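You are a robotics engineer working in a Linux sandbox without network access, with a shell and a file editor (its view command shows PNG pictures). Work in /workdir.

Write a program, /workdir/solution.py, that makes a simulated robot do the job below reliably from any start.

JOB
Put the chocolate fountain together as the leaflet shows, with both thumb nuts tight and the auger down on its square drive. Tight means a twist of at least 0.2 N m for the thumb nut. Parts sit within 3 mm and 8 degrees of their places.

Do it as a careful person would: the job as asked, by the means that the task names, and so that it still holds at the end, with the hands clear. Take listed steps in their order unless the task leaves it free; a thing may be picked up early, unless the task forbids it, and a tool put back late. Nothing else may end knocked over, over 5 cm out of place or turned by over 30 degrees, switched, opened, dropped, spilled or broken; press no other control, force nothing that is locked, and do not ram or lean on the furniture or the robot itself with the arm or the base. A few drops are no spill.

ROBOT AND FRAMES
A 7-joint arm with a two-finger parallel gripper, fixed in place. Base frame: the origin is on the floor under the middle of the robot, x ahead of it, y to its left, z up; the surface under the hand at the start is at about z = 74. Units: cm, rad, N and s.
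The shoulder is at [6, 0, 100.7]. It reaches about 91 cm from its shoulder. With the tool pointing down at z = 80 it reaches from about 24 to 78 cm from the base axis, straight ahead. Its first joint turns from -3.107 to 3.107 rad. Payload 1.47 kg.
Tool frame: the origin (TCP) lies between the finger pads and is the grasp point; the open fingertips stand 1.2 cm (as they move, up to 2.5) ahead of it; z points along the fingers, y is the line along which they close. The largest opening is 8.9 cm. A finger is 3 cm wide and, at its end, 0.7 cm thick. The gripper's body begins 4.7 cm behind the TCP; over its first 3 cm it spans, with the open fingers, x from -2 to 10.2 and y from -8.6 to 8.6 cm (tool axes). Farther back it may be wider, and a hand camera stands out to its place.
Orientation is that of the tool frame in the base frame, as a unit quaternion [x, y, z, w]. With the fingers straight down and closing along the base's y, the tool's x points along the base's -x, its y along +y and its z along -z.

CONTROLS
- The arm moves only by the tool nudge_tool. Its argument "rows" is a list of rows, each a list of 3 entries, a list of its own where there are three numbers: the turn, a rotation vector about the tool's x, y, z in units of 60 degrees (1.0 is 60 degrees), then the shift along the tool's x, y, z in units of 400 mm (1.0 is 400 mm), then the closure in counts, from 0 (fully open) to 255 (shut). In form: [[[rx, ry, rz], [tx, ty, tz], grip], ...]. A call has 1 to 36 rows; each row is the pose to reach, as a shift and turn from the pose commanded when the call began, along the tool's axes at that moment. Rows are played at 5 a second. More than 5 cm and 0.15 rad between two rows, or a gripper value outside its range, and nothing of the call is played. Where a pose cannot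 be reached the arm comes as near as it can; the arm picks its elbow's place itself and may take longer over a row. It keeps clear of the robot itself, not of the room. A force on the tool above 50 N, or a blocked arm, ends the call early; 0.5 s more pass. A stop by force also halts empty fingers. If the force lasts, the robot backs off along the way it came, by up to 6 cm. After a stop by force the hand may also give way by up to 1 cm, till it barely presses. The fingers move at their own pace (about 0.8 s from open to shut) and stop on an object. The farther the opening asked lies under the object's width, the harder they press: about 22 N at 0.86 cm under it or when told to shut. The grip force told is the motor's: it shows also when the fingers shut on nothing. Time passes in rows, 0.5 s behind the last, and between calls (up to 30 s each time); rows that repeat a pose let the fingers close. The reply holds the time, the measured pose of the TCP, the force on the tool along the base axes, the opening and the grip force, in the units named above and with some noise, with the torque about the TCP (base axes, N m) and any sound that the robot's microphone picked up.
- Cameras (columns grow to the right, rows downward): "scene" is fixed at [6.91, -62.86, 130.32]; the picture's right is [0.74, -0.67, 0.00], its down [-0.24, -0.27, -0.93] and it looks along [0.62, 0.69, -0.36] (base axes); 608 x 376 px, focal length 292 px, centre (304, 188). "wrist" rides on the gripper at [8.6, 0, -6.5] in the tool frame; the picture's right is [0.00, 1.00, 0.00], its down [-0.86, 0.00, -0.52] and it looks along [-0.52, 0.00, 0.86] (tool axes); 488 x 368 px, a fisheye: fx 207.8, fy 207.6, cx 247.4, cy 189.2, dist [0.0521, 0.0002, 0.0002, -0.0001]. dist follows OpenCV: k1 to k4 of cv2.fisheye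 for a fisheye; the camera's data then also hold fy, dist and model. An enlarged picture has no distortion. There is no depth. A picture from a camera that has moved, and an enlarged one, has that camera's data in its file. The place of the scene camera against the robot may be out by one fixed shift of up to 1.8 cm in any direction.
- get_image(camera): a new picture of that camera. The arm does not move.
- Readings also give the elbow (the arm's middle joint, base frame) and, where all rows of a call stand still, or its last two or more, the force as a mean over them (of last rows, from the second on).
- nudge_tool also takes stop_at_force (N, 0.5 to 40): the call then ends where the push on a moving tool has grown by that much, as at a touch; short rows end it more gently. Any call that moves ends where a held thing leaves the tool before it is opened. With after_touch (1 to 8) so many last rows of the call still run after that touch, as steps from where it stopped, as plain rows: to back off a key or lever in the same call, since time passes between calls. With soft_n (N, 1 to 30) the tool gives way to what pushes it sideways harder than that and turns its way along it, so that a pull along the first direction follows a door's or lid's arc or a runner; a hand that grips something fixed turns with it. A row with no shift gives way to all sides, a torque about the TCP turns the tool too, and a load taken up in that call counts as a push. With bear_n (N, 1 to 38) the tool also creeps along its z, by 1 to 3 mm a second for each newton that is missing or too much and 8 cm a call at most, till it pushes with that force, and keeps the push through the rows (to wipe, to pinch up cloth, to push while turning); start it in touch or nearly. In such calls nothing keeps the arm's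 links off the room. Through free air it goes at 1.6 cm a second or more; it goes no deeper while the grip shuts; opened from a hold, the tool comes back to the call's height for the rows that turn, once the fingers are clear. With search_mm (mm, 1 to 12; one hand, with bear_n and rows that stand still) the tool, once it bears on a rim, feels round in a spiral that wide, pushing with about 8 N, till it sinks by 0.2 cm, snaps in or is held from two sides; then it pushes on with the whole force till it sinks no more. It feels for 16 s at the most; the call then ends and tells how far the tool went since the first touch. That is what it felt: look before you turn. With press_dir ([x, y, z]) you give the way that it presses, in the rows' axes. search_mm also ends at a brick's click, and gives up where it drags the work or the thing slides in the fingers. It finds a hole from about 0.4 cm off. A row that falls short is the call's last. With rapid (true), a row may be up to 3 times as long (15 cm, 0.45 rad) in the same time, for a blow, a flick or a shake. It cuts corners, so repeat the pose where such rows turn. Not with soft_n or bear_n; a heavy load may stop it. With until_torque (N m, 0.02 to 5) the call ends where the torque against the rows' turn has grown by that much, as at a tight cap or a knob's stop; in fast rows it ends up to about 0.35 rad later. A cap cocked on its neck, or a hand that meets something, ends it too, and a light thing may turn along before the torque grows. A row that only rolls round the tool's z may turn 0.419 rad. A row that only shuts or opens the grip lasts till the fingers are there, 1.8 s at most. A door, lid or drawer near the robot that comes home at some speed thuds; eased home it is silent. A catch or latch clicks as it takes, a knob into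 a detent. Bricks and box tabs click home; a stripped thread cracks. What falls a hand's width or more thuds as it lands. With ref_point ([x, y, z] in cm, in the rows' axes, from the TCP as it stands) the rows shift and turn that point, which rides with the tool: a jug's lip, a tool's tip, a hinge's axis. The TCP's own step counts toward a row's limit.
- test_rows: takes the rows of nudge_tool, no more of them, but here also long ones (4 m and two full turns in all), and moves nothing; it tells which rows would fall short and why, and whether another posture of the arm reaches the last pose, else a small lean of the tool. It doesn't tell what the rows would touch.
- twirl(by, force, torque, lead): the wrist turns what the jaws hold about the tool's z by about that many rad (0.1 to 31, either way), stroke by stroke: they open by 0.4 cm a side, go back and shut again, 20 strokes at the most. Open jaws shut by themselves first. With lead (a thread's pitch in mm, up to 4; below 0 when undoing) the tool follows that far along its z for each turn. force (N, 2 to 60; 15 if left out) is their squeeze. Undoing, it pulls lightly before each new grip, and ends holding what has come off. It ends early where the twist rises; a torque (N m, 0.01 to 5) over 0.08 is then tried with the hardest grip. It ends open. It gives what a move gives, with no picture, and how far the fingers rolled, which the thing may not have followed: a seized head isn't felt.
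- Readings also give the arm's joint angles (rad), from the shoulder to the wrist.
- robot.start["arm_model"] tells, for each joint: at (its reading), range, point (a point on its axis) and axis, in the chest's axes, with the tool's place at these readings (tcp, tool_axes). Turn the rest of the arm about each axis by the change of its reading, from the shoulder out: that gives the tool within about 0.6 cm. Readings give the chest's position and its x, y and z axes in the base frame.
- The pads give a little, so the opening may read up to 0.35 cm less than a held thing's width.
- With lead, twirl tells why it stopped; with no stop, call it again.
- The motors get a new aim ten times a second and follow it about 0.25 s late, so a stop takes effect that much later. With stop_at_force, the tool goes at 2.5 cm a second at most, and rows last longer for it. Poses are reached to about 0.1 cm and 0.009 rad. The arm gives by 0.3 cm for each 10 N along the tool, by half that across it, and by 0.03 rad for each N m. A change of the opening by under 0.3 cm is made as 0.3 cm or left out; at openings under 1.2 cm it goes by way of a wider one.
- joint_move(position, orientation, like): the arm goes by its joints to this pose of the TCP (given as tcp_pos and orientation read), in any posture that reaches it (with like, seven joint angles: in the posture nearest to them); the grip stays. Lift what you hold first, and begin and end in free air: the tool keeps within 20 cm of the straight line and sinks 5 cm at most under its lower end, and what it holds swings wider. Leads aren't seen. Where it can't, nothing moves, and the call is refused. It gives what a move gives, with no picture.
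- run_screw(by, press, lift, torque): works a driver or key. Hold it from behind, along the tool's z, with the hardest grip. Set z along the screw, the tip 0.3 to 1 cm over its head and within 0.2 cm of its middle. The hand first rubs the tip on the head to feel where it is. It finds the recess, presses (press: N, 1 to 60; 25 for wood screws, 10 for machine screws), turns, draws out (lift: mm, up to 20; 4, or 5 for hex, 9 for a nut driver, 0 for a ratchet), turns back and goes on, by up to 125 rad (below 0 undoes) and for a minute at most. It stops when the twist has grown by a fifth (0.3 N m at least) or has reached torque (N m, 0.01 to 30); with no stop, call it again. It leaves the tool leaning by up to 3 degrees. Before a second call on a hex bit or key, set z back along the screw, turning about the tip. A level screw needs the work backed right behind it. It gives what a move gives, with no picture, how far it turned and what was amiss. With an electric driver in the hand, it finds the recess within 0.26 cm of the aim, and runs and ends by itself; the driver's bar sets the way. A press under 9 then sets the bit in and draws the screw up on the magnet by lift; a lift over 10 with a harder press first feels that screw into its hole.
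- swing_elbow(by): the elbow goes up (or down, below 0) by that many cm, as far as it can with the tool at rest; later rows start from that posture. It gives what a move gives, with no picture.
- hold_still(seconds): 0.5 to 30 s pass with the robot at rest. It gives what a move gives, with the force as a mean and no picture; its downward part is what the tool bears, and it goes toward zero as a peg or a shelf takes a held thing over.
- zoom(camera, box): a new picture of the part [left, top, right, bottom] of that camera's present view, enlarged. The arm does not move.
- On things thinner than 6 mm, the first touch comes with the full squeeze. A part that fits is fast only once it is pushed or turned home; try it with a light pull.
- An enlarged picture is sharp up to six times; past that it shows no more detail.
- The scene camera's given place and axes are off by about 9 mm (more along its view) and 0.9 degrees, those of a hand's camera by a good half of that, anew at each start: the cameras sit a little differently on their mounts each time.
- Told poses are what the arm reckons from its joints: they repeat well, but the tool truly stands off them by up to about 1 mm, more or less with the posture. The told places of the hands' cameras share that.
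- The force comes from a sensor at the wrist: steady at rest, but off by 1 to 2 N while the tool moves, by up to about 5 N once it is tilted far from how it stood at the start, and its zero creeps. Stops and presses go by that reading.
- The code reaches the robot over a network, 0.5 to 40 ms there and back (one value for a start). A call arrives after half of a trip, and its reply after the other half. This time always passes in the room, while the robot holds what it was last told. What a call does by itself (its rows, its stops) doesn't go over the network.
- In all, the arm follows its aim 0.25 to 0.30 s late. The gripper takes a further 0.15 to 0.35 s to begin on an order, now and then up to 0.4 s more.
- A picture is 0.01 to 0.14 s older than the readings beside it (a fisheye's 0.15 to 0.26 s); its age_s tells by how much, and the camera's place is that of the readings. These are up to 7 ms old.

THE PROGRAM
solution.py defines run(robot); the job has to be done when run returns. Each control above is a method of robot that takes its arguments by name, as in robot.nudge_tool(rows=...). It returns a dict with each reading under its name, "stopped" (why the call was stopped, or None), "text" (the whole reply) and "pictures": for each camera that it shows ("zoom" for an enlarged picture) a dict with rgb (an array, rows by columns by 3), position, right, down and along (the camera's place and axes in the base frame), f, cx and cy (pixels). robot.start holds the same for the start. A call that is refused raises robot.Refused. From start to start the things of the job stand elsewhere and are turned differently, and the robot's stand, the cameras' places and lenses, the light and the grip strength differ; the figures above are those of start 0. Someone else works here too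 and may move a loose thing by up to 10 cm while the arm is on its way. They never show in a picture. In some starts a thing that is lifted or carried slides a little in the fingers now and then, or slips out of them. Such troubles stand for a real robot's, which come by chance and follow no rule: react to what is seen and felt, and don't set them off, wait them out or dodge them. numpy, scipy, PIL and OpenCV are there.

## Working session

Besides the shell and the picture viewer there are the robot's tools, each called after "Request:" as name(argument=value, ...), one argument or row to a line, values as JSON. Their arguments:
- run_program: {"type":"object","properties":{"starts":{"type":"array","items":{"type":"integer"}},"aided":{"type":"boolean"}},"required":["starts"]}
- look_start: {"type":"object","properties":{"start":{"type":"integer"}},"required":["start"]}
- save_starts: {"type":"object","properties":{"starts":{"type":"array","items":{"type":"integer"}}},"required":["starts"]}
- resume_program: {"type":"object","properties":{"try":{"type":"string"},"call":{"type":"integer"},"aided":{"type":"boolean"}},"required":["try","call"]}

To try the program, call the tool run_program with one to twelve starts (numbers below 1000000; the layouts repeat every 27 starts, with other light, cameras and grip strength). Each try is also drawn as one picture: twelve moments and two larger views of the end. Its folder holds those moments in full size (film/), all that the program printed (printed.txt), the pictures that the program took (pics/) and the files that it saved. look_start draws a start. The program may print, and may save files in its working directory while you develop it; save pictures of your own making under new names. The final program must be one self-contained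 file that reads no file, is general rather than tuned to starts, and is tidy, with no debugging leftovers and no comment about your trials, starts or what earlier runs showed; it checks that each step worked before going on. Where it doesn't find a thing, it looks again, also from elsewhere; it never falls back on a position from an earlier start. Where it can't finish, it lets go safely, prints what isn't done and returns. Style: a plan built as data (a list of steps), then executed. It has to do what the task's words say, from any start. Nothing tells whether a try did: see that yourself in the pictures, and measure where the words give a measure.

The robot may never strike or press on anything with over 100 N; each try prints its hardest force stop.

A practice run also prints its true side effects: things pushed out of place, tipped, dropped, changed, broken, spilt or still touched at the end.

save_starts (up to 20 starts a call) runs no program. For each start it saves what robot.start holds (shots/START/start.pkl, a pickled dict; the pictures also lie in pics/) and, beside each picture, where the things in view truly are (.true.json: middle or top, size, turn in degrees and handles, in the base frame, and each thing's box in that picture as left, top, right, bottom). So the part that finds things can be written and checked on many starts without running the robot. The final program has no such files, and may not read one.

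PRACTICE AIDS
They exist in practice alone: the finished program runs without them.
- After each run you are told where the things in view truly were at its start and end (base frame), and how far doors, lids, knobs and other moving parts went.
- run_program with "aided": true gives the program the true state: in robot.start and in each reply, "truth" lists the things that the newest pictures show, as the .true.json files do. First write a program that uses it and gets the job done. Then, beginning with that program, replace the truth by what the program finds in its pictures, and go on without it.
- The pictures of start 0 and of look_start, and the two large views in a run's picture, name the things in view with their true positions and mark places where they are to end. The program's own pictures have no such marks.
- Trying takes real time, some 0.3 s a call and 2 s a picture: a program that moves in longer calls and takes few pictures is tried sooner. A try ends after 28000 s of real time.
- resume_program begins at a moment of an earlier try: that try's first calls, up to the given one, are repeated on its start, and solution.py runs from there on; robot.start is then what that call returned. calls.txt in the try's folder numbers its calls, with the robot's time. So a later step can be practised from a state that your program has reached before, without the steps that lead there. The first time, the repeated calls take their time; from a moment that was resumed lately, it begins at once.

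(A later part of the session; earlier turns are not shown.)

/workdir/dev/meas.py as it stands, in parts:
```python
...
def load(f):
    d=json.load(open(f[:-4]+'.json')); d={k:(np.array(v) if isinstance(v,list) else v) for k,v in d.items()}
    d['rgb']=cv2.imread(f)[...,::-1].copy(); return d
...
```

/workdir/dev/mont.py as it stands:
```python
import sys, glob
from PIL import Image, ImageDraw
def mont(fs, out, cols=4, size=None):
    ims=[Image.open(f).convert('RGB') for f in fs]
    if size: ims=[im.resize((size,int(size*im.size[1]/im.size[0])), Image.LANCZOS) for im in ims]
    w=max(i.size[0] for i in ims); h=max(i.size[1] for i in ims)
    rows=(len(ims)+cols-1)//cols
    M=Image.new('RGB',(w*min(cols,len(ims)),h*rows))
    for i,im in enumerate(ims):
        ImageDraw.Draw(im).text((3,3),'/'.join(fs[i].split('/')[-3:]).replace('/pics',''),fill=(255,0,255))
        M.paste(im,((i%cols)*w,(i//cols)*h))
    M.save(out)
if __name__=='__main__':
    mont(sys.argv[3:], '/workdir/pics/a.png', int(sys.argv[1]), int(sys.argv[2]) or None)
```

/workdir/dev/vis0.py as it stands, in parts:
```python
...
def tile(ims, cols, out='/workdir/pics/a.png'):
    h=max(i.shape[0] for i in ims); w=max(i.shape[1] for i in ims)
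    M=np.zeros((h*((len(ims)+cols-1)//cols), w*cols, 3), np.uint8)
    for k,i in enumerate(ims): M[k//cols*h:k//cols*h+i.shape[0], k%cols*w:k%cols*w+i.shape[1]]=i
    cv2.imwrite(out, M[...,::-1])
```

```bash
cd /workdir; cat shots/0/pics/*wrist.true.json | head -c 5000; echo; cat dev/e1.py; cat dev/t6.py dev/t7.py
```

```text
{"time_s": 0.0, "things": [{"name": "fountain base", "centre": [52.8, 9.6, 78.9], "size": [22.6, 22.6, 9.9], "yaw": -85.0, "tilt": 0, "foot_top_z": [74.0, 83.9], "box": [232, 149, 363, 261]}, {"name": "column bracket", "centre": [61.2, -14.8, 75.8], "size": [14.1, 4.7, 3.6], "yaw": -114.0, "tilt": 0, "foot_top_z": [74.0, 77.6], "box": [150, 204, 208, 237]}, {"name": "white auger", "centre": [71.5, -9.5, 84.5], "size": [2.7, 2.7, 19.8], "yaw": -95.0, "tilt": 0, "foot_top_z": [74.6, 94.4], "box": [184, 253, 213, 327]}, {"name": "steel column", "centre": [73.6, 7.9, 82.5], "size": [4.7, 4.5, 17.0], "yaw": -155.0, "tilt": 0, "foot_top_z": [74.0, 91.0], "box": [265, 257, 294, 318]}, {"name": "large tier", "centre": [65.0, 35.0, 75.4], "size": [14.4, 14.4, 2.8], "yaw": -79.0, "tilt": 0, "foot_top_z": [74.0, 76.8], "box": [354, 203, 400, 247]}, {"name": "black spacer", "centre": [49.5, -7.9, 74.9], "size": [4.7, 4.5, 1.8], "yaw": -74.0, "tilt": 0, "foot_top_z": [74.0, 75.8], "box": [189, 160, 215, 186]}, {"name": "medium tier", "centre": [48.6, 30.3, 75.4], "size": [11.6, 11.6, 2.8], "yaw": -86.0, "tilt": 0, "foot_top_z": [74.0, 76.8], "box": [358, 141, 404, 191]}, {"name": "black spacer", "centre": [42.8, -10.6, 74.9], "size": [4.7, 4.5, 1.8], "yaw": -78.0, "tilt": 0, "foot_top_z": [74.0, 75.8], "box": [169, 125, 198, 154]}, {"name": "small tier", "centre": [46.3, -20.8, 75.4], "size": [8.8, 8.8, 2.8], "yaw": -69.0, "tilt": 0, "foot_top_z": [74.0, 76.8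], "box": [120, 136, 161, 177]}, {"name": "steel crown", "centre": [51.4, 42.6, 75.5], "size": [5.8, 5.5, 3.0], "yaw": -74.0, "tilt": 0, "foot_top_z": [74.0, 77.0], "box": [410, 172, 434, 197]}, {"name": "thumb nut", "centre": [36.7, 34.1, 75.0], "size": [2.6, 2.6, 2.0], "yaw": -175.0, "tilt": 0, "foot_top_z": [74.0, 76.0], "box": [406, 111, 422, 128]}, {"name": "thumb nut", "centre": [37.6, 14.2, 75.0], "size": [2.6, 2.6, 2.0], "yaw": 159.0, "tilt": 0, "foot_top_z": [74.0, 76.0], "box": [316, 105, 334, 122]}, {"name": "silver trophy", "centre": [53.5, -30.0, 78.4], "size": [5.0, 4.8, 8.8], "yaw": -85.0, "tilt": 0, "foot_top_z": [74.0, 82.8], "box": [82, 180, 121, 223]}, {"name": "auger holder", "centre": [71.5, -9.5, 75.5], "size": [6.0, 6.0, 3.0], "yaw": -95.0, "tilt": 0, "foot_top_z": [74.0, 77.0], "box": [192, 240, 219, 266]}]}
def run(robot):
    A=begin(robot)
    B=np.array([52.76,9.64]); by=np.radians(-85.2); FZ=81.55
    c=np.array([61.24,-14.78]); y=np.radians(-113.9)
    # fingers close across the arms: heading along the arms
    R=tool_R(y+np.pi,0); zt=74+1.4+tip_z(4.7)
    A.go([c[0],c[1],102],R); A.move([c[0],c[1],zt+10],grip=counts(7),hold=3); A.snap((0,0,12),8,False)
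    A.exact([c[0],c[1],zt]); A.rep('at'); A.move(grip=255,hold=7); A.rep('shut')
    A.move([c[0],c[1],zt+12],hold=3); A.rep('lift'); A.snap((0,0,2),8); A.truth('column bracket')
    R=tool_R(by+np.pi,0); z=FZ+zt-74
    A.move([B[0],B[1],z+6],R); A.exact([B[0],B[1],z+2.2]); A.snap((0,0,3),8)
    A.move([B[0],B[1],z-0.3],step=0.3,stop_at_force=4); A.rep('down'); print(z); A.truth('column bracket')
    A.move(grip=counts(6.5),hold=5); A.move(A.p+[0,0,12],hold=2); A.truth('column bracket'); A.snap((0,0,13),8)
    for c,k in (((37.57,14.19),1),((36.7,34.1),-1)):
        yn=np.radians(159 if k==1 else -175); R=tool_R(yn-np.radians(15+60),0); zt=74+0.65+tip_z(2.5)
        A.move([c[0],c[1],A.p[2]],R,grip=counts(4.5)); A.exact([c[0],c[1],zt]); A.move(grip=255,hold=7); A.rep('shut')
        A.move([c[0],c[1],zt+14],hold=3); A.snap((0,0,1.5),2.5,False)
        S=B+k*6*np.array([np.cos(by),np.sin(by)]); z=83.2+zt-74
        A.move([S[0],S[1],z+3],tool_R(np.radians(185),0)); A.exact([S[0],S[1],z+.5]); A.snap((0,0,2.5),2.5)
        A.move([S[0],S[1],z-0.8],step=0.2,stop_at_force=3); A.rep('down'); print(z); A.truth('thumb nut')
        for i in range(4):
            A.last=robot.twirl(by=31,force=15,torque=0.35,lead=1.0); A.rep('twirl'); A.sync(); A.truth('thumb nut')
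            if A.last['stopped']: break
        A.move(grip=counts(4.5),hold=4); A.move(A.p+[0,0,12],hold=2); A.snap((0,0,13),6); A.truth('fountain base')
from vis0 import *
from scipy.ndimage import maximum_filter
cal=np.load('cal0.npy')
z4=sorted(glob.glob('/workdir/runs/004_start0/pics/*zoom.png'))[12:]
z6=lambda n:f'/workdir/runs/006_start0/pics/{n:03d}_zoom.png'
def plane(f,c,half,zc):
    v=View(load(f),cal); d=np.array([c[0],c[1],0])-v.p*[1,1,0]; d/=np.linalg.norm(d); e=np.cross(d,[0,0,1])
    s=240/half; a,b=np.meshgrid((np.arange(480)-240)/s,zc+(240-np.arange(480))/s)
    im=sample(v.rgb,v.project(np.array([c[0],c[1],74])+a[...,None]*e+b[...,None]*[0,0,1]))
    im=(255*(im/255.)**0.7).astype(np.uint8)
    st=0.5 if half<=4 else 1
    for x in np.arange(-12,12.1,st):
        for z in np.arange(-2,22,st):
            cv2.circle(im,(int(round(240+x*s)),int(round(240-(z-zc)*s))),2 if (x%1==0 and z%1==0) else 1,(255,0,0) if x else (0,255,0),-1)
    for z in range(-2,22): cv2.putText(im,str(z),(2,int(245-(z-zc)*s)),0,.45,(0,255,255),1)
    return im
y=np.radians(-85); u=np.array([np.cos(y),np.sin(y)]); B=np.array([52.8,9.6])
ims=[plane(z6(67),(73.6,7.9),2.5,16.5),plane('/workdir/runs/003_start0/pics/007_zoom.png',(73.6,7.9),4,2.5),plane(z4[5],(71.5,-9.5),3,18),plane(z4[6],(71.5,-9.5),3,3.5),
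plane(z6(96),B-6*u,1.5,7.7),plane(z6(97),B,1.5,7.7),plane(z6(98),B+6*u,1.5,7.7),plane(z4[11],(37.6,14.2),2,1),
plane(z4[9],(51.4,42.6),3.3,1.5),plane(z4[7],(46.3,-20.8),4.8,1.5),plane(z4[3],(61.2,-14.8),3.5,1.8),plane(z4[12],(65,35),7.5,1.5)]
tile(ims,4)
from shape0 import *
cal=np.load('cal0.npy')
z4=sorted(glob.glob('/workdir/runs/004_start0/pics/*zoom.png'))[12:]
z6=lambda n:f'/workdir/runs/006_start0/pics/{n:03d}_zoom.png'
ims=[]
def tier(Rs):
    return lambda ro,ri,rb,ch,zh:([Lathe([(rb,0.1),(Rs,0,'e'),(Rs*.9,.6),(Rs*.7,1.15),(ro,zh,'ew'),(ro,2.8,'e'),(ri,2.8,'e'),(rb,2.8-ch,'e')])],[])
D=dict(ro=2.35,ri=2.07,rb=1.95,ch=.12,zh=1.5)
dimfit('small',[z4[7]],(46.3,-20.8),0,tier(4.4),D,cal)
ims+=dimfit('medium',[z6(105),z6(112)],(48.6,30.3),0,tier(5.8),D,cal)[:1]
dimfit('large',[z6(119),z4[12]],(65,35),0,tier(7.2),D,cal)
ims+=dimfit('spacer',[z6(51),z6(58)],(49.5,-7.9),0,lambda ro,ri,rb,ch:([Lathe([(rb,0,'e'),(ro,0,'ew'),(ro,1.8,'e'),(ri,1.8,'e'),(rb,1.8-ch,'e')])],[]),dict(ro=2.35,ri=2.07,rb=1.95,ch=.12),cal)[1:]
ims+=dimfit('crown',[z4[8],z4[9]],(51.4,42.6),0,lambda ro,ri,rl,zl,rw,zw,r2,z2:([Lathe([(1.95,0),(rw,0,'ew'),(rw,zw,'ew'),(ro,3,'e'),(ri,3,'e'),(r2,z2,'e'),(rl,zl,'e'),(rl,1.2),(1.95,1.2)])],[]),dict(ro=2.9,ri=2.6,rl=1.55,zl=1.5,rw=2.35,zw=1.5,r2=1.95,z2=1.7),cal)[:1]
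def br(ro,ri,rb,ch,zb,L,rh,re,t,hw,rl,zl):
    ex=[segment((s*2.7,k*hw,t),(s*5.1,k*hw,t)) for s in (1,-1) for k in (1,-1)]
    return [Lathe([(rl,zb),(ro,zb,'ew'),(ro,3.6,'e'),(ri,3.6,'e'),(rb,3.6-ch,'e'),(rb,zl),(rl,zl,'e')])]+[Lathe([(rh,0),(re,0),(re,t,'e'),(rh,t,'e')],(s*L,0)) for s in (1,-1)],ex
ims+=dimfit('bracket',[z4[2],z4[3]],(61.2,-14.8),-114,br,dict(ro=2.45,ri=2.07,rb=1.95,ch=.12,zb=.9,L=6.1,rh=.42,re=1.0,t=.4,hw=.75,rl=1.55,zl=1.3),cal)
def base(zf,rf,ri,L,zs,rt,a,zd):
    ex=[segment(rotvec([0,0,k*np.pi/2])@[a,-.25,zd],rotvec([0,0,k*np.pi/2])@[a,.25,zd],.06) for k in range(4)]
    return [Lathe([(0,0),(7.8,0),(7.8,7),(11.3,9.9,'e'),(ri,9.9,'e'),(rf,zf,'e'),(0,zf)])]+[Lathe([(0,zf),(.3,zf,'ew'),(.3,zs-.1),(rt,zs,'e'),(0,zs)],(s*L,0)) for s in (1,-1)],ex
ims+=dimfit('base',[z6(n) for n in (85,95,86,88,96,98,87,97)]+z4[:2],(52.8,9.6),-85,base,dict(zf=7.5,rf=8.5,ri=10.9,L=6.05,zs=9.2,rt=.21,a=.38,zd=8.7),cal,(12,10,8,6,5,4,3,3,2,2))[1:8:2]
ims+=dimfit('nut',[z6(127)],(36.7,34.1),-175,lambda rh,r:([Lathe([(.3,0),(.7,0),(.7,.5),(1.25,.5),(1.25,2),(rh,2,'e')])],[segment(rotvec([0,0,k*np.pi/6])@[r,0,2],rotvec([0,0,(k+1)*np.pi/6])@[r,0,2],.1) for k in range(12)]),dict(rh=.38,r=1.3),cal,(20,15,10,8,6,4,3,2))
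ims+=dimfit('column',[z6(67),'/workdir/runs/003_start0/pics/007_zoom.png'],(73.6,7.9),0,lambda ro,rt,ri,zc,rc:([Lathe([(ri,0),(ro,0,'e'),(ro,zc-.4),(rc,zc-.4),(rc,zc,'e'),(ro,zc,'ew'),(ro,14,'w'),(ro,16.85),(rt,17,'e'),(ri,17,'e')])],[]),dict(ro=1.9,rt=1.78,ri=1.55,zc=3.4,rc=2.35),cal,(12,10,8,6,5,4,3,3,2,2))
tile(ims,4)
```

```bash
cd /workdir; python3 -c "
import json,pickle
names=set()
for s in range(20):
    T={}
    for c in ('scene','wrist'):
        for t in json.load(open(f'shots/{s}/pics/000_{c}.true.json'))['things']: names.add(t['name']); T[t['name']+str(t['centre'])]=t
    print(s,len(T),[ (t['name'],t['centre'],t['size'],t['yaw'],t['tilt']) for t in T.values() if 'leaf' in t['name']])
print(names)
d=pickle.load(open('shots/0/start.pkl','rb')); print(d.keys()); print(d['text'])
"; tail -c 2500 runs/008_start0/printed.txt; python3 dev/mont.py 5 366 $(for i in $(seq 0 19); do echo shots/$i/pics/000_wrist.png; done)
```

```text
0 14 []
1 12 []
2 13 []
3 13 []
4 14 []
5 12 []
6 12 []
7 14 []
8 13 []
9 13 []
10 12 []
11 12 []
12 14 []
13 14 []
14 13 []
15 12 []
16 12 []
17 12 []
18 14 []
19 12 []
{'white auger', 'medium tier', 'fountain base', 'thumb nut', 'silver trophy', 'black spacer', 'auger holder', 'small tier', 'large tier', 'steel column', 'column bracket', 'steel crown'}
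dict_keys(['stopped', 'text', 'clock', 'tcp_pos', 'orientation', 'wrist_force', 'wrist_torque', 'grip_width', 'gripper_force', 'joint angles', 'elbow', 'chest position', 'chest axes', 'pictures', 'arm_model'])
clock: 0.0
tcp_pos: [40.4, 1.39, 103.25]
orientation: [0.0, 1.0, 0.0, 0.0]
wrist_force: [0.0, 0.0, 0.0]
wrist_torque: [0.0, 0.0, 0.0]
grip_width: 8.88
gripper_force: 0.0
joint angles: [1.328, -0.899, -0.88, 2.239, -0.648, 1.576, -2.463]
elbow: [4.91, -21.17, 121.6]
chest position: [-0.0, -0.0, 100.7]
chest axes: [[1.0, -0.0005, 0.0], [0.0005, 1.0, 0.0], [0.0, 0.0, 1.0]]
-211 2433  857  840 1484]
hold t 49.1 dp [-0.01 -0.01  0.04] dr [ 3. -1. -1.] q [-206 -307 -211 2433  857  840 1484]
hold t 50.6 dp [-0.01 -0.01  0.03] dr [ 3. -1. -1.] q [-206 -307 -211 2433  857  840 1484]
hold t 52.1 dp [-0.01 -0.01  0.04] dr [ 3. -1. -1.] q [-206 -307 -211 2433  857  840 1484]
same t 53.5 dp [-0.01 -0.01  0.04] dr [ 3. -1. -1.] q [-206 -307 -211 2433  857  840 1484]
same t 54.8 dp [-0.01 -0.01  0.04] dr [ 3. -1. -1.] q [-206 -307 -211 2433  857  840 1484]
+x t 56.1 dp [-0.05 -0.01  0.04] dr [ 3. -1. -1.] q [-206 -307 -211 2433  857  840 1484]
+x t 57.5 dp [0.07 0.   0.04] dr [ 3. -1. -1.] q [-206 -302 -209 2429  859  838 1484]
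+x t 58.8 dp [0.03 0.   0.04] dr [ 3. -1. -1.] q [-206 -302 -209 2429  859  838 1484]
+x t 60.2 dp [-0.01  0.    0.04] dr [ 3. -1. -1.] q [-206 -302 -209 2429  859  838 1484]
+x t 61.5 dp [-0.05  0.    0.04] dr [ 3. -1. -1.] q [-206 -302 -209 2429  859  838 1484]
-x t 62.9 dp [-0.01  0.    0.04] dr [ 3. -1. -1.] q [-206 -302 -209 2429  859  838 1484]
-x t 64.2 dp [0.03 0.   0.04] dr [ 3. -1. -1.] q [-206 -302 -209 2429  859  838 1484]
-x t 65.5 dp [0.07 0.   0.04] dr [ 3. -1. -1.] q [-206 -302 -209 2429  859  838 1484]
-x t 66.9 dp [-0.02 -0.01  0.04] dr [ 3. -1. -1.] q [-206 -307 -211 2433  857  840 1484]
-x t 68.2 dp [ 0.02 -0.01  0.04] dr [ 3. -1. -1.] q [-206 -307 -211 2433  857  840 1482]
+y t 69.6 dp [ 0.02 -0.05  0.03] dr [ 3. -1. -1.] q [-206 -307 -211 2433  857  840 1484]
+y t 70.9 dp [0.01 0.06 0.05] dr [ 3. -1. -1.] q [-206 -309 -208 2436  859  836 1485]
+y t 72.3 dp [0.01 0.02 0.04] dr [ 3. -1. -1.] q [-206 -309 -208 2436  859  836 1485]
+y t 73.6 dp [ 0.01 -0.02  0.04] dr [ 3. -1. -1.] q [-206 -309 -208 2436  859  836 1485]
-y t 75.0 dp [0.01 0.02 0.04] dr [ 3. -1. -1.] q [-206 -309 -208 2436  859  836 1485]
-y t 76.3 dp [0.01 0.06 0.04] dr [ 3. -1. -1.] q [-206 -309 -208 2436  859  836 1485]
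-y t 77.6 dp [ 0.01 -0.04  0.04] dr [ 3. -1. -1.] q [-208 -307 -211 2433  857  840 1482]
-y t 79.0 dp [0.   0.01 0.04] dr [ 3. -1. -1.] q [-208 -307 -211 2433  857  840 1482]
-z t 80.3 dp [-0.03 -0.02 -0.07] dr [ 1.  0. -0.] q [-201 -291 -215 2449  881  819 1452]
-z t 81.7 dp [0.01 0.   0.  ] dr [ 1.  0. -0.] q [-195 -276 -218 2459  904  803 1424]
-z t 83.0 dp [-0.01  0.01 -0.02] dr [ 1.  0. -0.] q [-188 -260 -220 2471  929  785 1393]
-z guarded t 84.3 dp [0.01 0.03 0.  ] dr [-0. -3. -1.] q [-183 -243 -223 2480  955  770 1361]
+z t 85.1 dp [0.03 0.   0.03] dr [ 3. -1. -1.] q [-208 -307 -209 2433  857  836 1484]
```

View /workdir/pics/a.png

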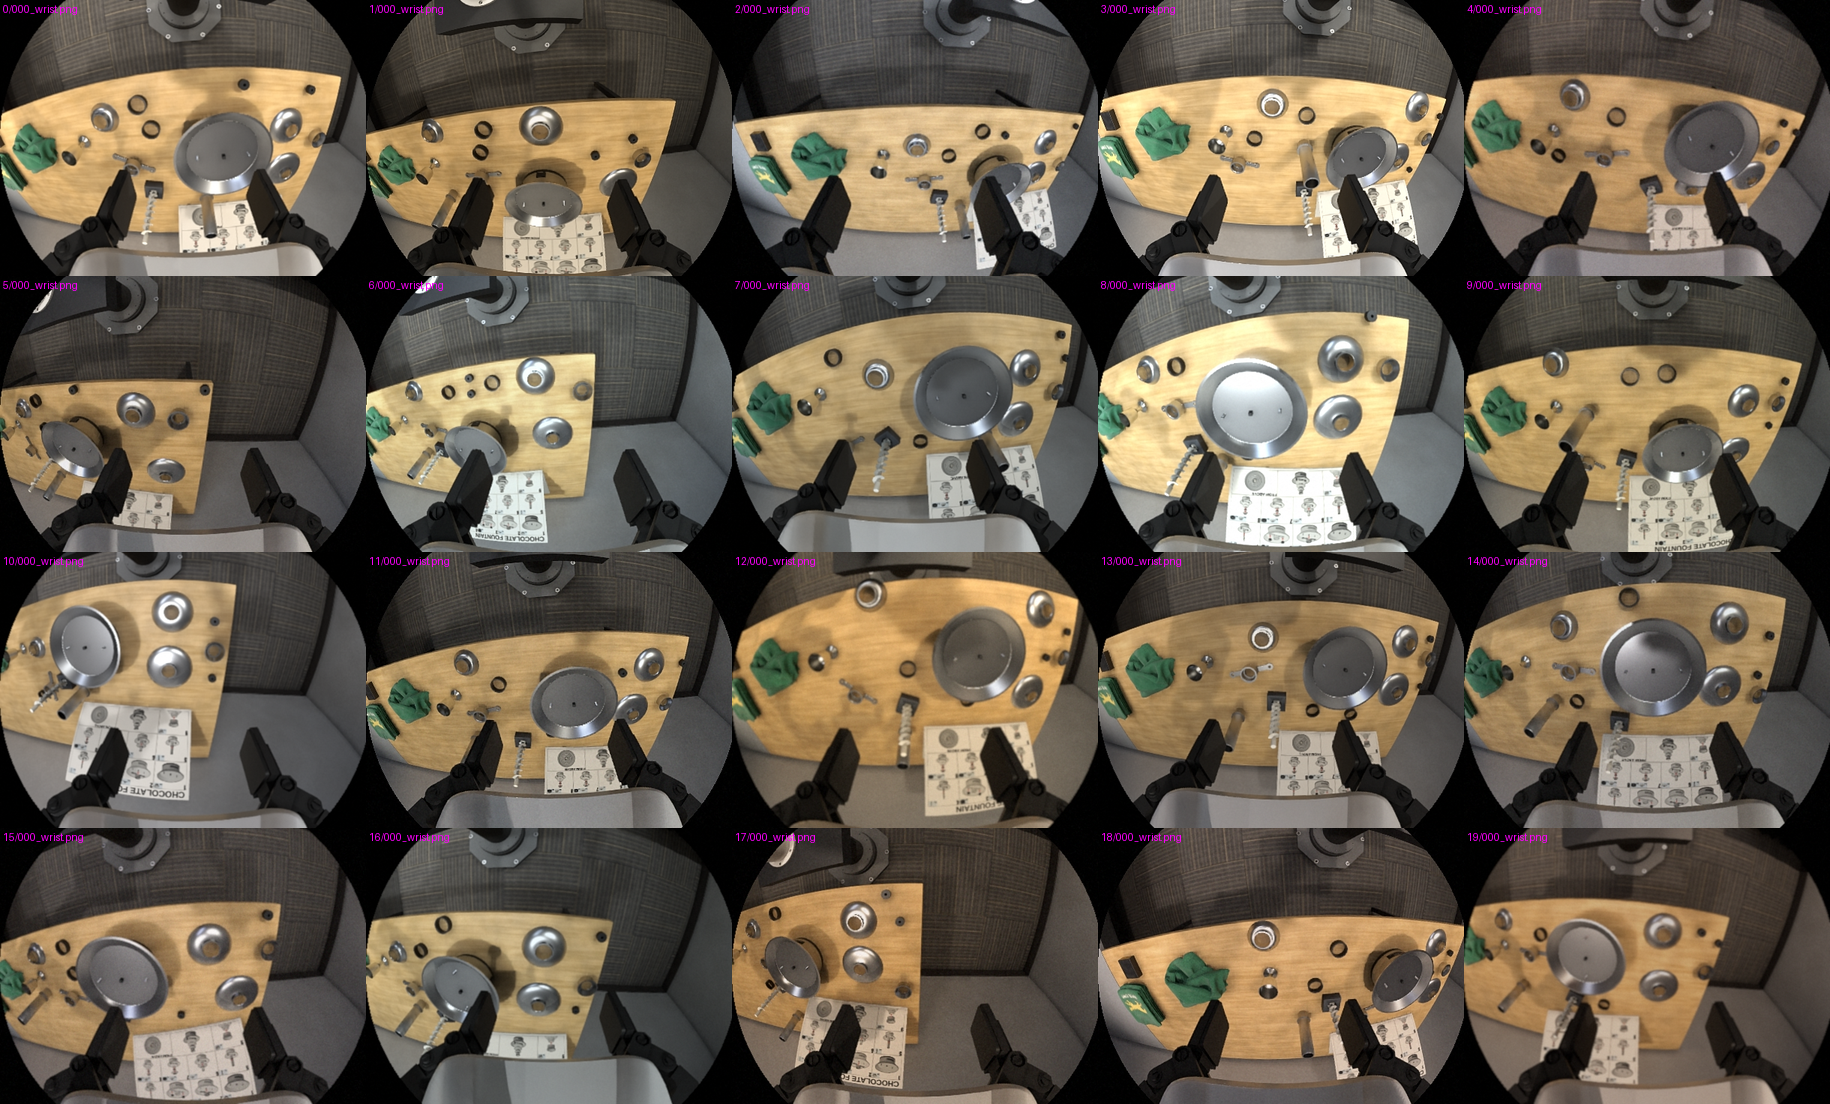

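```bash
mkdir -p /workdir/src && cd /workdir/src && cat > a_head.py <<'EOF'
"""Assembles the chocolate fountain, guided by the wrist camera and by touch.

Lengths are in cm and angles in rad. A stance is a hand pose [x, y, z, heading, pitch]
whose fingers close along a level line; a positive pitch tips them along the heading.
"""
from dataclasses import dataclass, field, replace

import cv2
import numpy as np
from scipy.ndimage import maximum_filter
from scipy.spatial.transform import Rotation

TABLE = 74.0
SHOULDER = np.array([6.0, 0.0, 100.7])
UP = np.array([0.0, 0.0, 1.0])
DEG = np.pi / 180
FULL_OPENING = 8.9
TRAVEL_HEIGHT = TABLE + 37


class Setback(Exception):
    """A step did not work out; it may be tried again."""


def rotation(vector):
    return Rotation.from_rotvec(vector).as_matrix()


def level(angle):
    """The level unit vector(s) of this bearing."""
    return np.stack([np.cos(angle), np.sin(angle), np.zeros_like(angle)], -1)


def norm(vectors):
    return np.linalg.norm(vectors, axis=-1)


def wrap(angle, period=2 * np.pi):
    return (angle + period / 2) % period - period / 2


EOF
cat > d_arm.py <<'EOF'
# ---------------------------------------------------------------- the arm

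def tool_axes(stance):
    angles = np.stack([stance[..., 3], -stance[..., 4]], -1)
    return Rotation.from_euler("ZY", angles).as_matrix() * [-1, 1, -1]


def shifted(stance, shift):
    return stance + np.append(shift, [0, 0])


def to_polar(stance):
    """[radius, bearing, z, swing, pitch] about the shoulder; the last joint ends at swing 0."""
    x, y, _ = stance[:3] - SHOULDER
    bearing = np.arctan2(y, x)
    return np.array([np.hypot(x, y), bearing, stance[2], (stance[3] - bearing) % (2 * np.pi), stance[4]])


def from_polar(polar):
    radius, bearing, z, swing, pitch = np.transpose(polar)
    return np.stack([SHOULDER[0] + radius * np.cos(bearing), radius * np.sin(bearing), z,
                     bearing + swing, pitch], -1)


def route(stances, step=3.0, turn=0.12):
    """Closely spaced stances from the first (left out) through the others, on arcs round the shoulder."""
    path = []
    for start, end in zip(stances, stances[1:]):
        a, b = to_polar(start), to_polar(end)
        d = b - a
        length = norm([d[0], d[1] * max(a[0], b[0]), d[2]])
        count = int(max(length / step, np.hypot(d[1] + d[3], d[4]) / turn)) + 1
        path.append(from_polar(a + np.outer(np.arange(1, count + 1) / count, d)))
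    return np.vstack(path)


def stretch(stance):
    """The distance from the shoulder to the wrist joint."""
    x, y, z = (SHOULDER - stance[:3]) @ tool_axes(stance)
    return np.hypot(np.hypot(x, y) - 7.6, z + 24.7)


def at_height(stance, z):
    """The stance taken to this height, and as far in or out as the arm's reach demands."""
    polar = to_polar(stance)
    polar[0], polar[2] = max(polar[0], 30), z
    while stretch(from_polar(polar)) > 62 and polar[0] > 30:
        polar[0] -= 0.5
    return from_polar(polar)


def fingertip(opening):
    """How far the fingertips stand ahead of the TCP."""
    return np.sqrt(5.5 ** 2 - (opening / 2 - 0.89) ** 2) - 3.0


class Kinematics:
    """The arm's joints, for many postures at once."""

    def __init__(self, start):
        model = start["arm_model"]
        chest, origin = np.array(start["chest axes"], float), np.array(start["chest position"], float)
        self.rest = np.array(model["at"])
        self.low, self.high = np.array(model["range"]).T
        self.points = np.array(model["point"]) @ chest + origin
        self.axes = np.array(model["axis"]) @ chest
        self.tcp = np.array(model["tcp"]) @ chest + origin
        self.tool = (np.array(model["tool_axes"]) @ chest).T

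    def forward(self, joints):
        """The TCP, the tool's axes, and a point and the axis of each joint."""
        turn, shift = np.tile(np.eye(3), (len(joints), 1, 1)), np.zeros(3)
        points, axes = [], []
        for point, axis, angle in zip(self.points, self.axes, (joints - self.rest).T):
            points.append(turn @ point + shift)
            axes.append(turn @ axis)
            turn = turn @ rotation(np.outer(angle, axis))
            shift = points[-1] - turn @ point
        return turn @ self.tcp + shift, turn @ self.tool, np.stack(points, 1), np.stack(axes, 1)

    def solve(self, stances):
        """Elbow-up postures for the stances, and whether each one gets there."""
        polar = np.array([to_polar(s) for s in stances])
        joints = np.tile([0, 0, 0, 1.7, 0, 1.3, 0], (len(stances), 1))
        joints[:, 0], joints[:, 6] = polar[:, 1], np.clip(np.pi - polar[:, 3], -2.9, 2.9)
        wanted = tool_axes(stances)
        for i in range(32):
            tcp, tool, points, axes = self.forward(joints)
            error = np.hstack([(stances[:, :3] - tcp) / 30,
                               Rotation.from_matrix(wanted @ tool.swapaxes(1, 2)).as_rotvec()])
            columns = np.concatenate([np.cross(axes, tcp[:, None] - points) / 30, axes], 2)
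            inverse = columns @ np.linalg.inv(columns.swapaxes(1, 2) @ columns + 2e-3 * np.eye(6))
            ease = np.zeros_like(joints)
            if i < 24:
                ease = np.clip(joints, self.low + 0.4, self.high - 0.4) - joints
                ease[:, 2] -= 0.2 * joints[:, 2] * np.abs(np.sin(joints[:, 1]))
            change = ease + np.einsum("nij,nj->ni", inverse, error - np.einsum("nij,ni->nj", columns, ease))
            change *= 0.4 / np.abs(change).max(1, keepdims=True).clip(0.4)
            joints = np.clip(joints + change, self.low + 0.1, self.high - 0.1)
        return joints, norm(error) < 0.003


class Arm:
    """Moves the hand and keeps track of the pose that was last commanded."""

    def __init__(self, robot):
        self.robot = robot
        self.kinematics = Kinematics(robot.start)
        self.reply = robot.start
        self.closure = 0
        self.adopt()

    @property
    def tcp(self):
        return np.array(self.reply["tcp_pos"], float)

    @property
    def axes(self):
        return Rotation.from_quat(self.reply["orientation"]).as_matrix()

    @property
    def opening(self):
        return self.reply["grip_width"]

    def adopt(self):
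        """Takes the measured pose for the commanded one."""
        self.aim_axes = self.axes
        heading = np.arctan2(-self.aim_axes[0, 1], self.aim_axes[1, 1])
        pitch = np.arctan2(self.aim_axes[:, 2] @ level(heading), -self.aim_axes[2, 2])
        self.stance = np.append(self.tcp, [heading, pitch])

    def aim(self, stance):
        self.stance, self.aim_axes = stance, tool_axes(stance)

    def rows(self, path):
        turns = Rotation.from_matrix(self.aim_axes.T @ tool_axes(path)).as_rotvec() / (60 * DEG)
        shifts = (path[:, :3] - self.stance[:3]) @ self.aim_axes / 40
        return [[turn.tolist(), shift.tolist(), self.closure] for turn, shift in zip(turns, shifts)]

    def play(self, path, **options):
        """Follows the path; False if it was stopped on the way."""
        for part in np.array_split(path, (len(path) + 23) // 24):
            self.reply = self.robot.nudge_tool(rows=self.rows(part), **options)
            if self.reply["stopped"] or norm(self.tcp - part[-1, :3]) > 0.5:
                print("   STOP", self.reply["stopped"], (self.tcp - part[-1, :3]).round(2), self.reply["wrist_force"])  #D
                self.adopt()
                return False
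            self.aim(part[-1])
        return True

    def move(self, *stances, step=3.0, **options):
        """Goes through the stances in free air and comes to rest."""
        path = route([self.stance, *stances], step)
        if not self.play(np.vstack([path, path[[-1, -1]]]), **options):
            raise Setback("the hand was stopped on its way")

    def feel(self, stance, force, step=0.4):
        """Goes slowly to the stance; True if something was touched first."""
        return not self.play(route([self.stance, stance], step, 0.04), stop_at_force=force)

    def swing_to(self, stance):
        """Goes by the joints to a stance in free air, with the elbow up."""
        joints, _ = self.kinematics.solve(stance[None])
        try:
            self.reply = self.robot.joint_move(
                position=stance[:3].tolist(), like=joints[0].tolist(),
                orientation=Rotation.from_matrix(tool_axes(stance)).as_quat().tolist())
        except self.robot.Refused:
            print("   REFUSED joint_move", to_polar(stance).round(2))  #D
            self.move(stance)
            return
        if self.reply["stopped"] or norm(self.tcp - stance[:3]) > 0.5:
            self.adopt()
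            raise Setback("the arm was stopped on its way")
        self.aim(stance)

    def grip(self, opening):
        self.closure = int(np.clip(round(255 * (1 - opening / FULL_OPENING)), 0, 255))
        self.play(np.tile(self.stance, (6, 1)))

    def bear_down(self, force, **options):
        """Presses straight down where the hand stands."""
        self.reply = self.robot.nudge_tool(rows=self.rows(np.tile(self.stance, (4, 1))), bear_n=force,
                                           press_dir=(-self.aim_axes[2]).tolist(), **options)
        print("   BEAR", self.reply["stopped"], (self.tcp - self.stance[:3]).round(2), self.reply["wrist_force"], extra(self.reply))  #D
        self.adopt()


EOF
cat > e_plan.py <<'EOF'
# ---------------------------------------------------------------- choosing grasps and ways

HOVER = 7.0          # the hand looks at a part from this far above its grasp
FINGER_ROOM = 1.6    # the jaws open this much wider than the part
ARM_FOOT = (SHOULDER[0], SHOULDER[1], 0.0, 8.0, SHOULDER[2] + 5)


def hand_balls(opening):
    """Balls [x, y, z, radius] in the tool frame that fill the fingers, hand, camera and wrist."""
    half, tip = opening / 2, fingertip(opening)
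    side = [(x, half + 0.4 + 0.05 * k, tip - 0.4 - 0.9 * k, 0.42 + 0.05 * k)
            for x in (-1.1, 0, 1.1) for k in range(5)]
    side += [(0, half + 1.6, tip - 5.6, 1.5), (0, half + 2.6, tip - 7.5, 1.7), (0, 2.8, -6.9, 2.3),
             (0, 2.5, -10, 3), (0, 1.5, -13.5, 3.7), (-4, 1, -11.4, 2.6)]
    middle = [(0, 0, -6.9, 2.3), (9.3, 0, -8.5, 2.4), (7, 0, -11, 2), (5, 0, -13.5, 2),
              (0, 0, -18, 4.5), (0, 0, -23, 5), (0, 0, -27, 5)]
    return np.vstack([side, np.multiply(side, [1, -1, 1, 1]), middle])


def grasp_stance(kind, foot, heading, pitch):
    """The stance that takes an upright part with the pads' lowest corner at its grip height."""
    stance = np.append(foot + kind.grip_height * UP - (1.5 - 1.34 * pitch) * level(heading), [heading, pitch])
    return shifted(stance, -tool_axes(stance) @ [1.5, 0, fingertip(kind.width)])


def gaps(centres, radii, obstacles):
    """The least distance of the balls from each upright tube [x, y, inner, outer, top]."""
    away = norm(centres[..., None, :2] - obstacles[:, :2])
    beside = np.maximum(away - obstacles[:, 3], np.where(obstacles[:, 2] > 0, obstacles[:, 2] - away, -9))
    above = centres[..., None, 2] - obstacles[:, 4]
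    distance = np.hypot(beside.clip(0), above.clip(0)) - radii[:, None]
    return distance.reshape(-1, len(obstacles)).min(0)


def path_costs(kinematics, paths, opening, obstacles):
    """What speaks against each path: nearness to things and to the ends of the arm's travel."""
    balls = hand_balls(opening)
    joints, reached = kinematics.solve(np.vstack(paths))
    tcp, tool, points, axes = kinematics.forward(joints)
    hand = tcp[:, None] + balls[:, :3] @ tool.swapaxes(1, 2)
    forearm = points[:, 5, None] - axes[:, 4, None] * np.arange(0, 35, 5)[:, None]
    spare = np.minimum(joints - kinematics.low, kinematics.high - joints).min(1)
    costs = []
    for path, rows in zip(paths, np.split(np.arange(len(joints)), np.cumsum([len(p) for p in paths]))):
        room = np.minimum(gaps(hand[rows], balls[:, 3], obstacles),
                          gaps(forearm[rows], np.full(7, 7.5), obstacles) / 2)
        far = max(map(stretch, path))
        if room.min() < 0.1 or far > 64 or not reached[rows].all():
            costs.append(np.inf)
        else:
            costs.append(np.sum(4 / (room + 0.5) ** 2) + 4 * max(0, 0.5 - spare[rows].min()) + max(0, far - 62))
    return np.array(costs)


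def way_down(stance, height):
    """The stances from this height down to a grasp: over it, hovering, and at it."""
    over = at_height(stance, height)
    return [over, at_height(stance, min(height, stance[2] + 2 * HOVER)) if stretch(stance) > 50
            else shifted(stance, 2 * HOVER * UP), shifted(stance, HOVER * UP), stance]


def plan_transfer(kinematics, part, goal, obstacles, carry):
    """The best pair of stances that takes the part and sets it down at the goal.

    Between them its foot is carried at the height `carry`.
    """
    kind = part.kind
    opening = kind.width + FINGER_ROOM
    obstacles = np.vstack([obstacles, ARM_FOOT])
    bearings = np.arange(kind.grasps) * 2 * np.pi / kind.grasps
    pairs = []
    for rank, pitch in enumerate(kind.pitches):
        picks = [grasp_stance(kind, part.foot, part.yaw + b, pitch * DEG) for b in bearings]
        places = [grasp_stance(kind, goal.foot, goal.yaw + b, pitch * DEG) for b in bearings]
        height = carry + picks[0][2] - part.foot[2]
        paths = [route(way_down(s, height), 6) for s in picks]
        paths += [route([s, shifted(s, (height - s[2]) * UP), s], 12) for s in places]
        pick_costs, place_costs = path_costs(kinematics, paths, opening, obstacles).reshape(2, -1)
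        for i in np.flatnonzero(np.isfinite(pick_costs)):
            for j in np.flatnonzero(np.isfinite(place_costs)):
                if kind.keys and (i - j) * kind.keys % kind.grasps:
                    continue
                swing = abs(to_polar(picks[i])[3] - to_polar(places[j])[3])
                pairs.append((pick_costs[i] + place_costs[j] + 0.3 * swing + 1.5 * rank, picks[i], places[j], height))
    for cost, pick, place, height in sorted(pairs, key=lambda pair: pair[0])[:60]:
        across = route([at_height(pick, height), at_height(place, height)], 6, 0.3)
        if np.isfinite(path_costs(kinematics, [across], opening, obstacles)[0]):
            print("   PLAN", kind.name, round(cost, 1), (to_polar(pick) / [1, DEG, 1, DEG, DEG]).round(), (to_polar(place) / [1, DEG, 1, DEG, DEG]).round())  #D
            return pick, place
    return None


EOF
cat > /workdir/dev/kinds0.py <<'EOF'
@dataclass(eq=False)
class Kind:
    name: str
    bulk: list
    width: float = 0
    grip_height: float = 0
    pitches: tuple = ()
    keys: int = 0
    grasps: int = 36
@dataclass(eq=False)
class Thing:
    kind: Kind
    foot: np.ndarray
    yaw: float = 0.0
    fitted: bool = False
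    def tubes(self):
        if self.kind.name=='column bracket':
            return [(*(self.foot+d*level(self.yaw))[:2],0,r,self.foot[2]+h) for d,r,h in ((0,2.47,3.6),(4,1,.5),(-4,1,.5),(6,1.05,.5),(-6,1.05,.5))]
        return [(*self.foot[:2], a, b, self.foot[2]+h) for a,b,h in self.kind.bulk]
RP=(45,30,15,0)
KINDS={k.name:k for k in [Kind('fountain base',[(0,8.5,7.4),(8.5,9.1,8.0),(9.1,9.8,8.7),(9.8,11.3,9.9)]),
 Kind('column bracket',[],4.7,1.4,(0,15,30),2,10),Kind('thumb nut',[(0,1.3,2)],2.5,.7,(0,12,24)),Kind('white auger',[(0,1.35,17),(0,.65,19.8)],1.3,17.6,(25,35,12,45,0),4),
 Kind('steel column',[(0,2.36,3.6),(0,1.9,17)],3.8,13,(30,40,15,0)),Kind('large tier',[(0,7.2,1.0),(0,2.36,2.8)],4.65,1.75,RP),Kind('medium tier',[(0,5.8,1.0),(0,2.36,2.8)],4.65,1.75,RP),Kind('small tier',[(0,4.4,1.0),(0,2.36,2.8)],4.65,1.75,RP),
 Kind('black spacer',[(0,2.36,1.8)],4.65,.35,RP),Kind('steel crown',[(0,2.9,3)],5.7,1.7,RP),Kind('silver trophy',[(0,2.6,8.8)]),Kind('auger holder',[(0,4.2,3)])]}
SEATS=[('column bracket',7.4,0,1.8),('thumb nut',8.5,6,.7),('thumb nut',8.5,-6,.7),('white auger',7.4,0,1.3),('steel column',9.0,0,18.2),('large tier',12.6,0,14.6),('black spacer',15.4,0,11.8),('medium tier',17.2,0,10),('black spacer',20.0,0,7.2),('small tier',21.8,0,5.4),('steel crown',24.7,0,2.5)]
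def extra(r): return [l for l in r['text'].split('\n') if l.split(':')[0] not in ('clock','tcp_pos','orientation','wrist_force','wrist_torque','grip_width','gripper_force','joint angles','elbow','chest position','chest axes','mean force',"joints allow a turn about the tool's z of")]
np.set_printoptions(precision=2, suppress=True, linewidth=200)
EOF
cat > /workdir/dev/tp.py <<'EOF'
import pickle,json,time,sys
exec(open('/workdir/src/a_head.py').read()+open('/workdir/dev/kinds0.py').read()+open('/workdir/src/d_arm.py').read()+open('/workdir/src/e_plan.py').read())
for s in map(int,sys.argv[1:]):
    T={}
    for c in ('scene','wrist'):
        for t in json.load(open(f'/workdir/shots/{s}/pics/000_{c}.true.json'))['things']: T[t['name']+str(t['centre'])]=t
    things=[Thing(KINDS[t['name']],np.array(t['centre'][:2]+[t['foot_top_z'][0]]),t['yaw']*DEG) for t in T.values()]
    K=Kinematics(pickle.load(open(f'/workdir/shots/{s}/start.pkl','rb')))
    base=things[0]; print('start',s); t0=time.time()
    for name,z,off,dep in SEATS:
        c=[t for t in things if t.kind.name==name and not t.fitted]
        if not c: continue
        p=c[0]; goal=Thing(p.kind,base.foot+z*UP+off*level(base.yaw),base.yaw)
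        ob=np.array([u for t in things if t is not p for u in t.tubes()])
        r=plan_transfer(K,p,goal,ob,ob[:,4].max()+(3 if name in('steel column','white auger') else 5))
        if r is None: print('   FAIL',name,p.foot,base.foot)
        p.foot,p.yaw,p.fitted=goal.foot,goal.yaw,True
    print(time.time()-t0)
EOF
cd /workdir; python3 dev/tp.py 0 1 2
```

```text
start 0
   PLAN column bracket 2.7 [ 57. -15.  78.  45.   0.] [48. 12. 85. 47.  0.]
   PLAN thumb nut 6.3 [ 46.  48.  77. 277.   0.] [ 47.   4.  86. 271.   0.]
   PLAN thumb nut 7.8 [ 35.  24.  77. 315.   0.] [ 49.  19.  86. 256.   0.]
   PLAN white auger 0.6 [66. -9. 95. 74. 25.] [ 48.  11. 102.  64.  25.]
   PLAN steel column 2.9 [68.  6. 90. 79. 30.] [48. 11. 99. 84. 30.]
   PLAN large tier 6.9 [ 69.  32.  78. 269.  45.] [ 48.  13.  91. 262.  45.]
   PLAN black spacer 8.1 [ 44. -11.  77.  47.  45.] [47. 11. 92. 54. 45.]
   PLAN medium tier 4.7 [ 52.  37.  78. 267.  45.] [ 48.  13.  96. 262.  45.]
   PLAN black spacer 6.8 [ 38. -18.  77.  80.  45.] [48. 10. 97. 85. 45.]
   PLAN small tier 4.4 [ 45. -28.  78.  59.  45.] [ 47.  10. 100.  65.  45.]
   PLAN steel crown 2.6 [ 62.  44.  78. 262.  45.] [ 48.  13. 103. 262.  45.]
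5.1938087940216064
start 1
   PLAN column bracket 4.1 [ 54.  -8.  78. 142.   0.] [ 59.  13.  85. 119.   0.]
   PLAN thumb nut 6.6 [ 54.  45.  77. 257.   0.] [ 60.  19.  86. 257.   0.]
   PLAN thumb nut 6.7 [ 52.  32.  77. 268.   0.] [ 58.   7.  86. 269.   0.]
   PLAN white auger 0.7 [62. -9. 95. 64. 25.] [ 58.  12. 102.  44.  25.]
   PLAN steel column 2.4 [ 70. -21.  90.  69.  30.] [59. 12. 99. 64. 30.]
   PLAN large tier 5.4 [ 70.  35.  78. 277.  45.] [ 59.  14.  91. 272.  45.]
   PLAN black spacer 6.7 [ 45.  -8.  77. 136.  45.] [59. 12. 92. 94. 45.]
   PLAN medium tier 4.6 [ 38.  20.  78. 289.  45.] [ 58.  14.  96. 292.  45.]
   PLAN black spacer 6.1 [36. -6. 77. 60. 45.] [58. 12. 97. 64. 45.]
   PLAN small tier 4.0 [ 43. -32.  78.  92.  45.] [ 59.  12. 100.  94.  45.]
   PLAN steel crown 2.6 [ 62.  44.  78. 270.  45.] [ 59.  14. 103. 272.  45.]
5.085653781890869
start 2
   PLAN column bracket 2.6 [ 68. -20.  78. 187.   0.] [ 61.   2.  85. 158.   0.]
   PLAN thumb nut 5.9 [ 54.  42.  77. 258.   0.] [ 62.   7.  86. 261.   0.]
   PLAN thumb nut 9.1 [ 45.   2.  77. 335.  12.] [ 61.  -4.  86. 272.  12.]
   PLAN white auger 1.1 [ 75. -13.  95. 333.  25.] [ 61.   2. 102. 326.  25.]
   PLAN steel column 4.6 [79. -6. 90. 20. 30.] [60.  1. 99. 27. 30.]
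   PLAN large tier 6.8 [ 69.  21.  78. 312.  45.] [ 61.   2.  91. 306.  45.]
   PLAN black spacer 7.4 [ 55. -18.  77.  48.  45.] [60.  1. 92. 47. 45.]
   PLAN medium tier 4.3 [ 54.  26.  78. 273.  45.] [ 61.   3.  96. 275.  45.]
   PLAN black spacer 6.1 [44. -9. 77. 37. 45.] [60.  1. 97. 37. 45.]
   PLAN small tier 4.5 [ 56. -28.  78.  41.  45.] [ 60.   1. 100.  37.  45.]
   PLAN steel crown 2.6 [ 69.  32.  78. 282.  45.] [ 61.   2. 103. 286.  45.]
5.59976053237915
```

```bash
cd /workdir; python3 - <<'EOF'
import re
s=open('src/e_plan.py').read()
s=s.replace("""            costs.append(np.sum(4 / (room + 0.5) ** 2) + 4 * max(0, 0.5 - spare[rows].min()) + max(0, far - 62))
""","""            swing = min(abs(wrap(to_polar(stance)[3])) for stance in path)
            costs.append(np.sum(4 / (room + 0.5) ** 2) + max(0, far - 62)
                         + 4 * max(0, 0.5 - spare[rows].min()) + 5 * max(0, 0.7 - swing))
""")
open('src/e_plan.py','w').write(s)
EOF
(python3 dev/tp.py 3 4 5 6 7 8 9 10 > /tmp/a.txt &  python3 dev/tp.py 11 12 13 14 15 16 17 18 19 > /tmp/b.txt; wait); cat /tmp/a.txt /tmp/b.txt | awk '/start|FAIL/ || ($4>9)'
```

```text
start 3
   PLAN thumb nut 10.3 [ 77.  24.  78. 320.  24.] [ 58.   6.  86. 267.  24.]
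start 4
start 5
start 6
start 7
   PLAN black spacer 11.3 [64.  5. 77. 44. 45.] [48. 18. 92. 49. 45.]
start 8
   PLAN thumb nut 9.4 [ 62.  20.  77. 174.  12.] [ 50.  30.  86. 246.  12.]
start 9
start 10
start 11
start 12
start 13
start 14
   PLAN black spacer 9.7 [28.  7. 77. 72. 45.] [44. 12. 97. 70. 45.]
start 15
start 16
   PLAN thumb nut 10.4 [ 76.  31.  78. 319.  24.] [ 48.   8.  86. 170.  24.]
start 17
start 18
start 19
```

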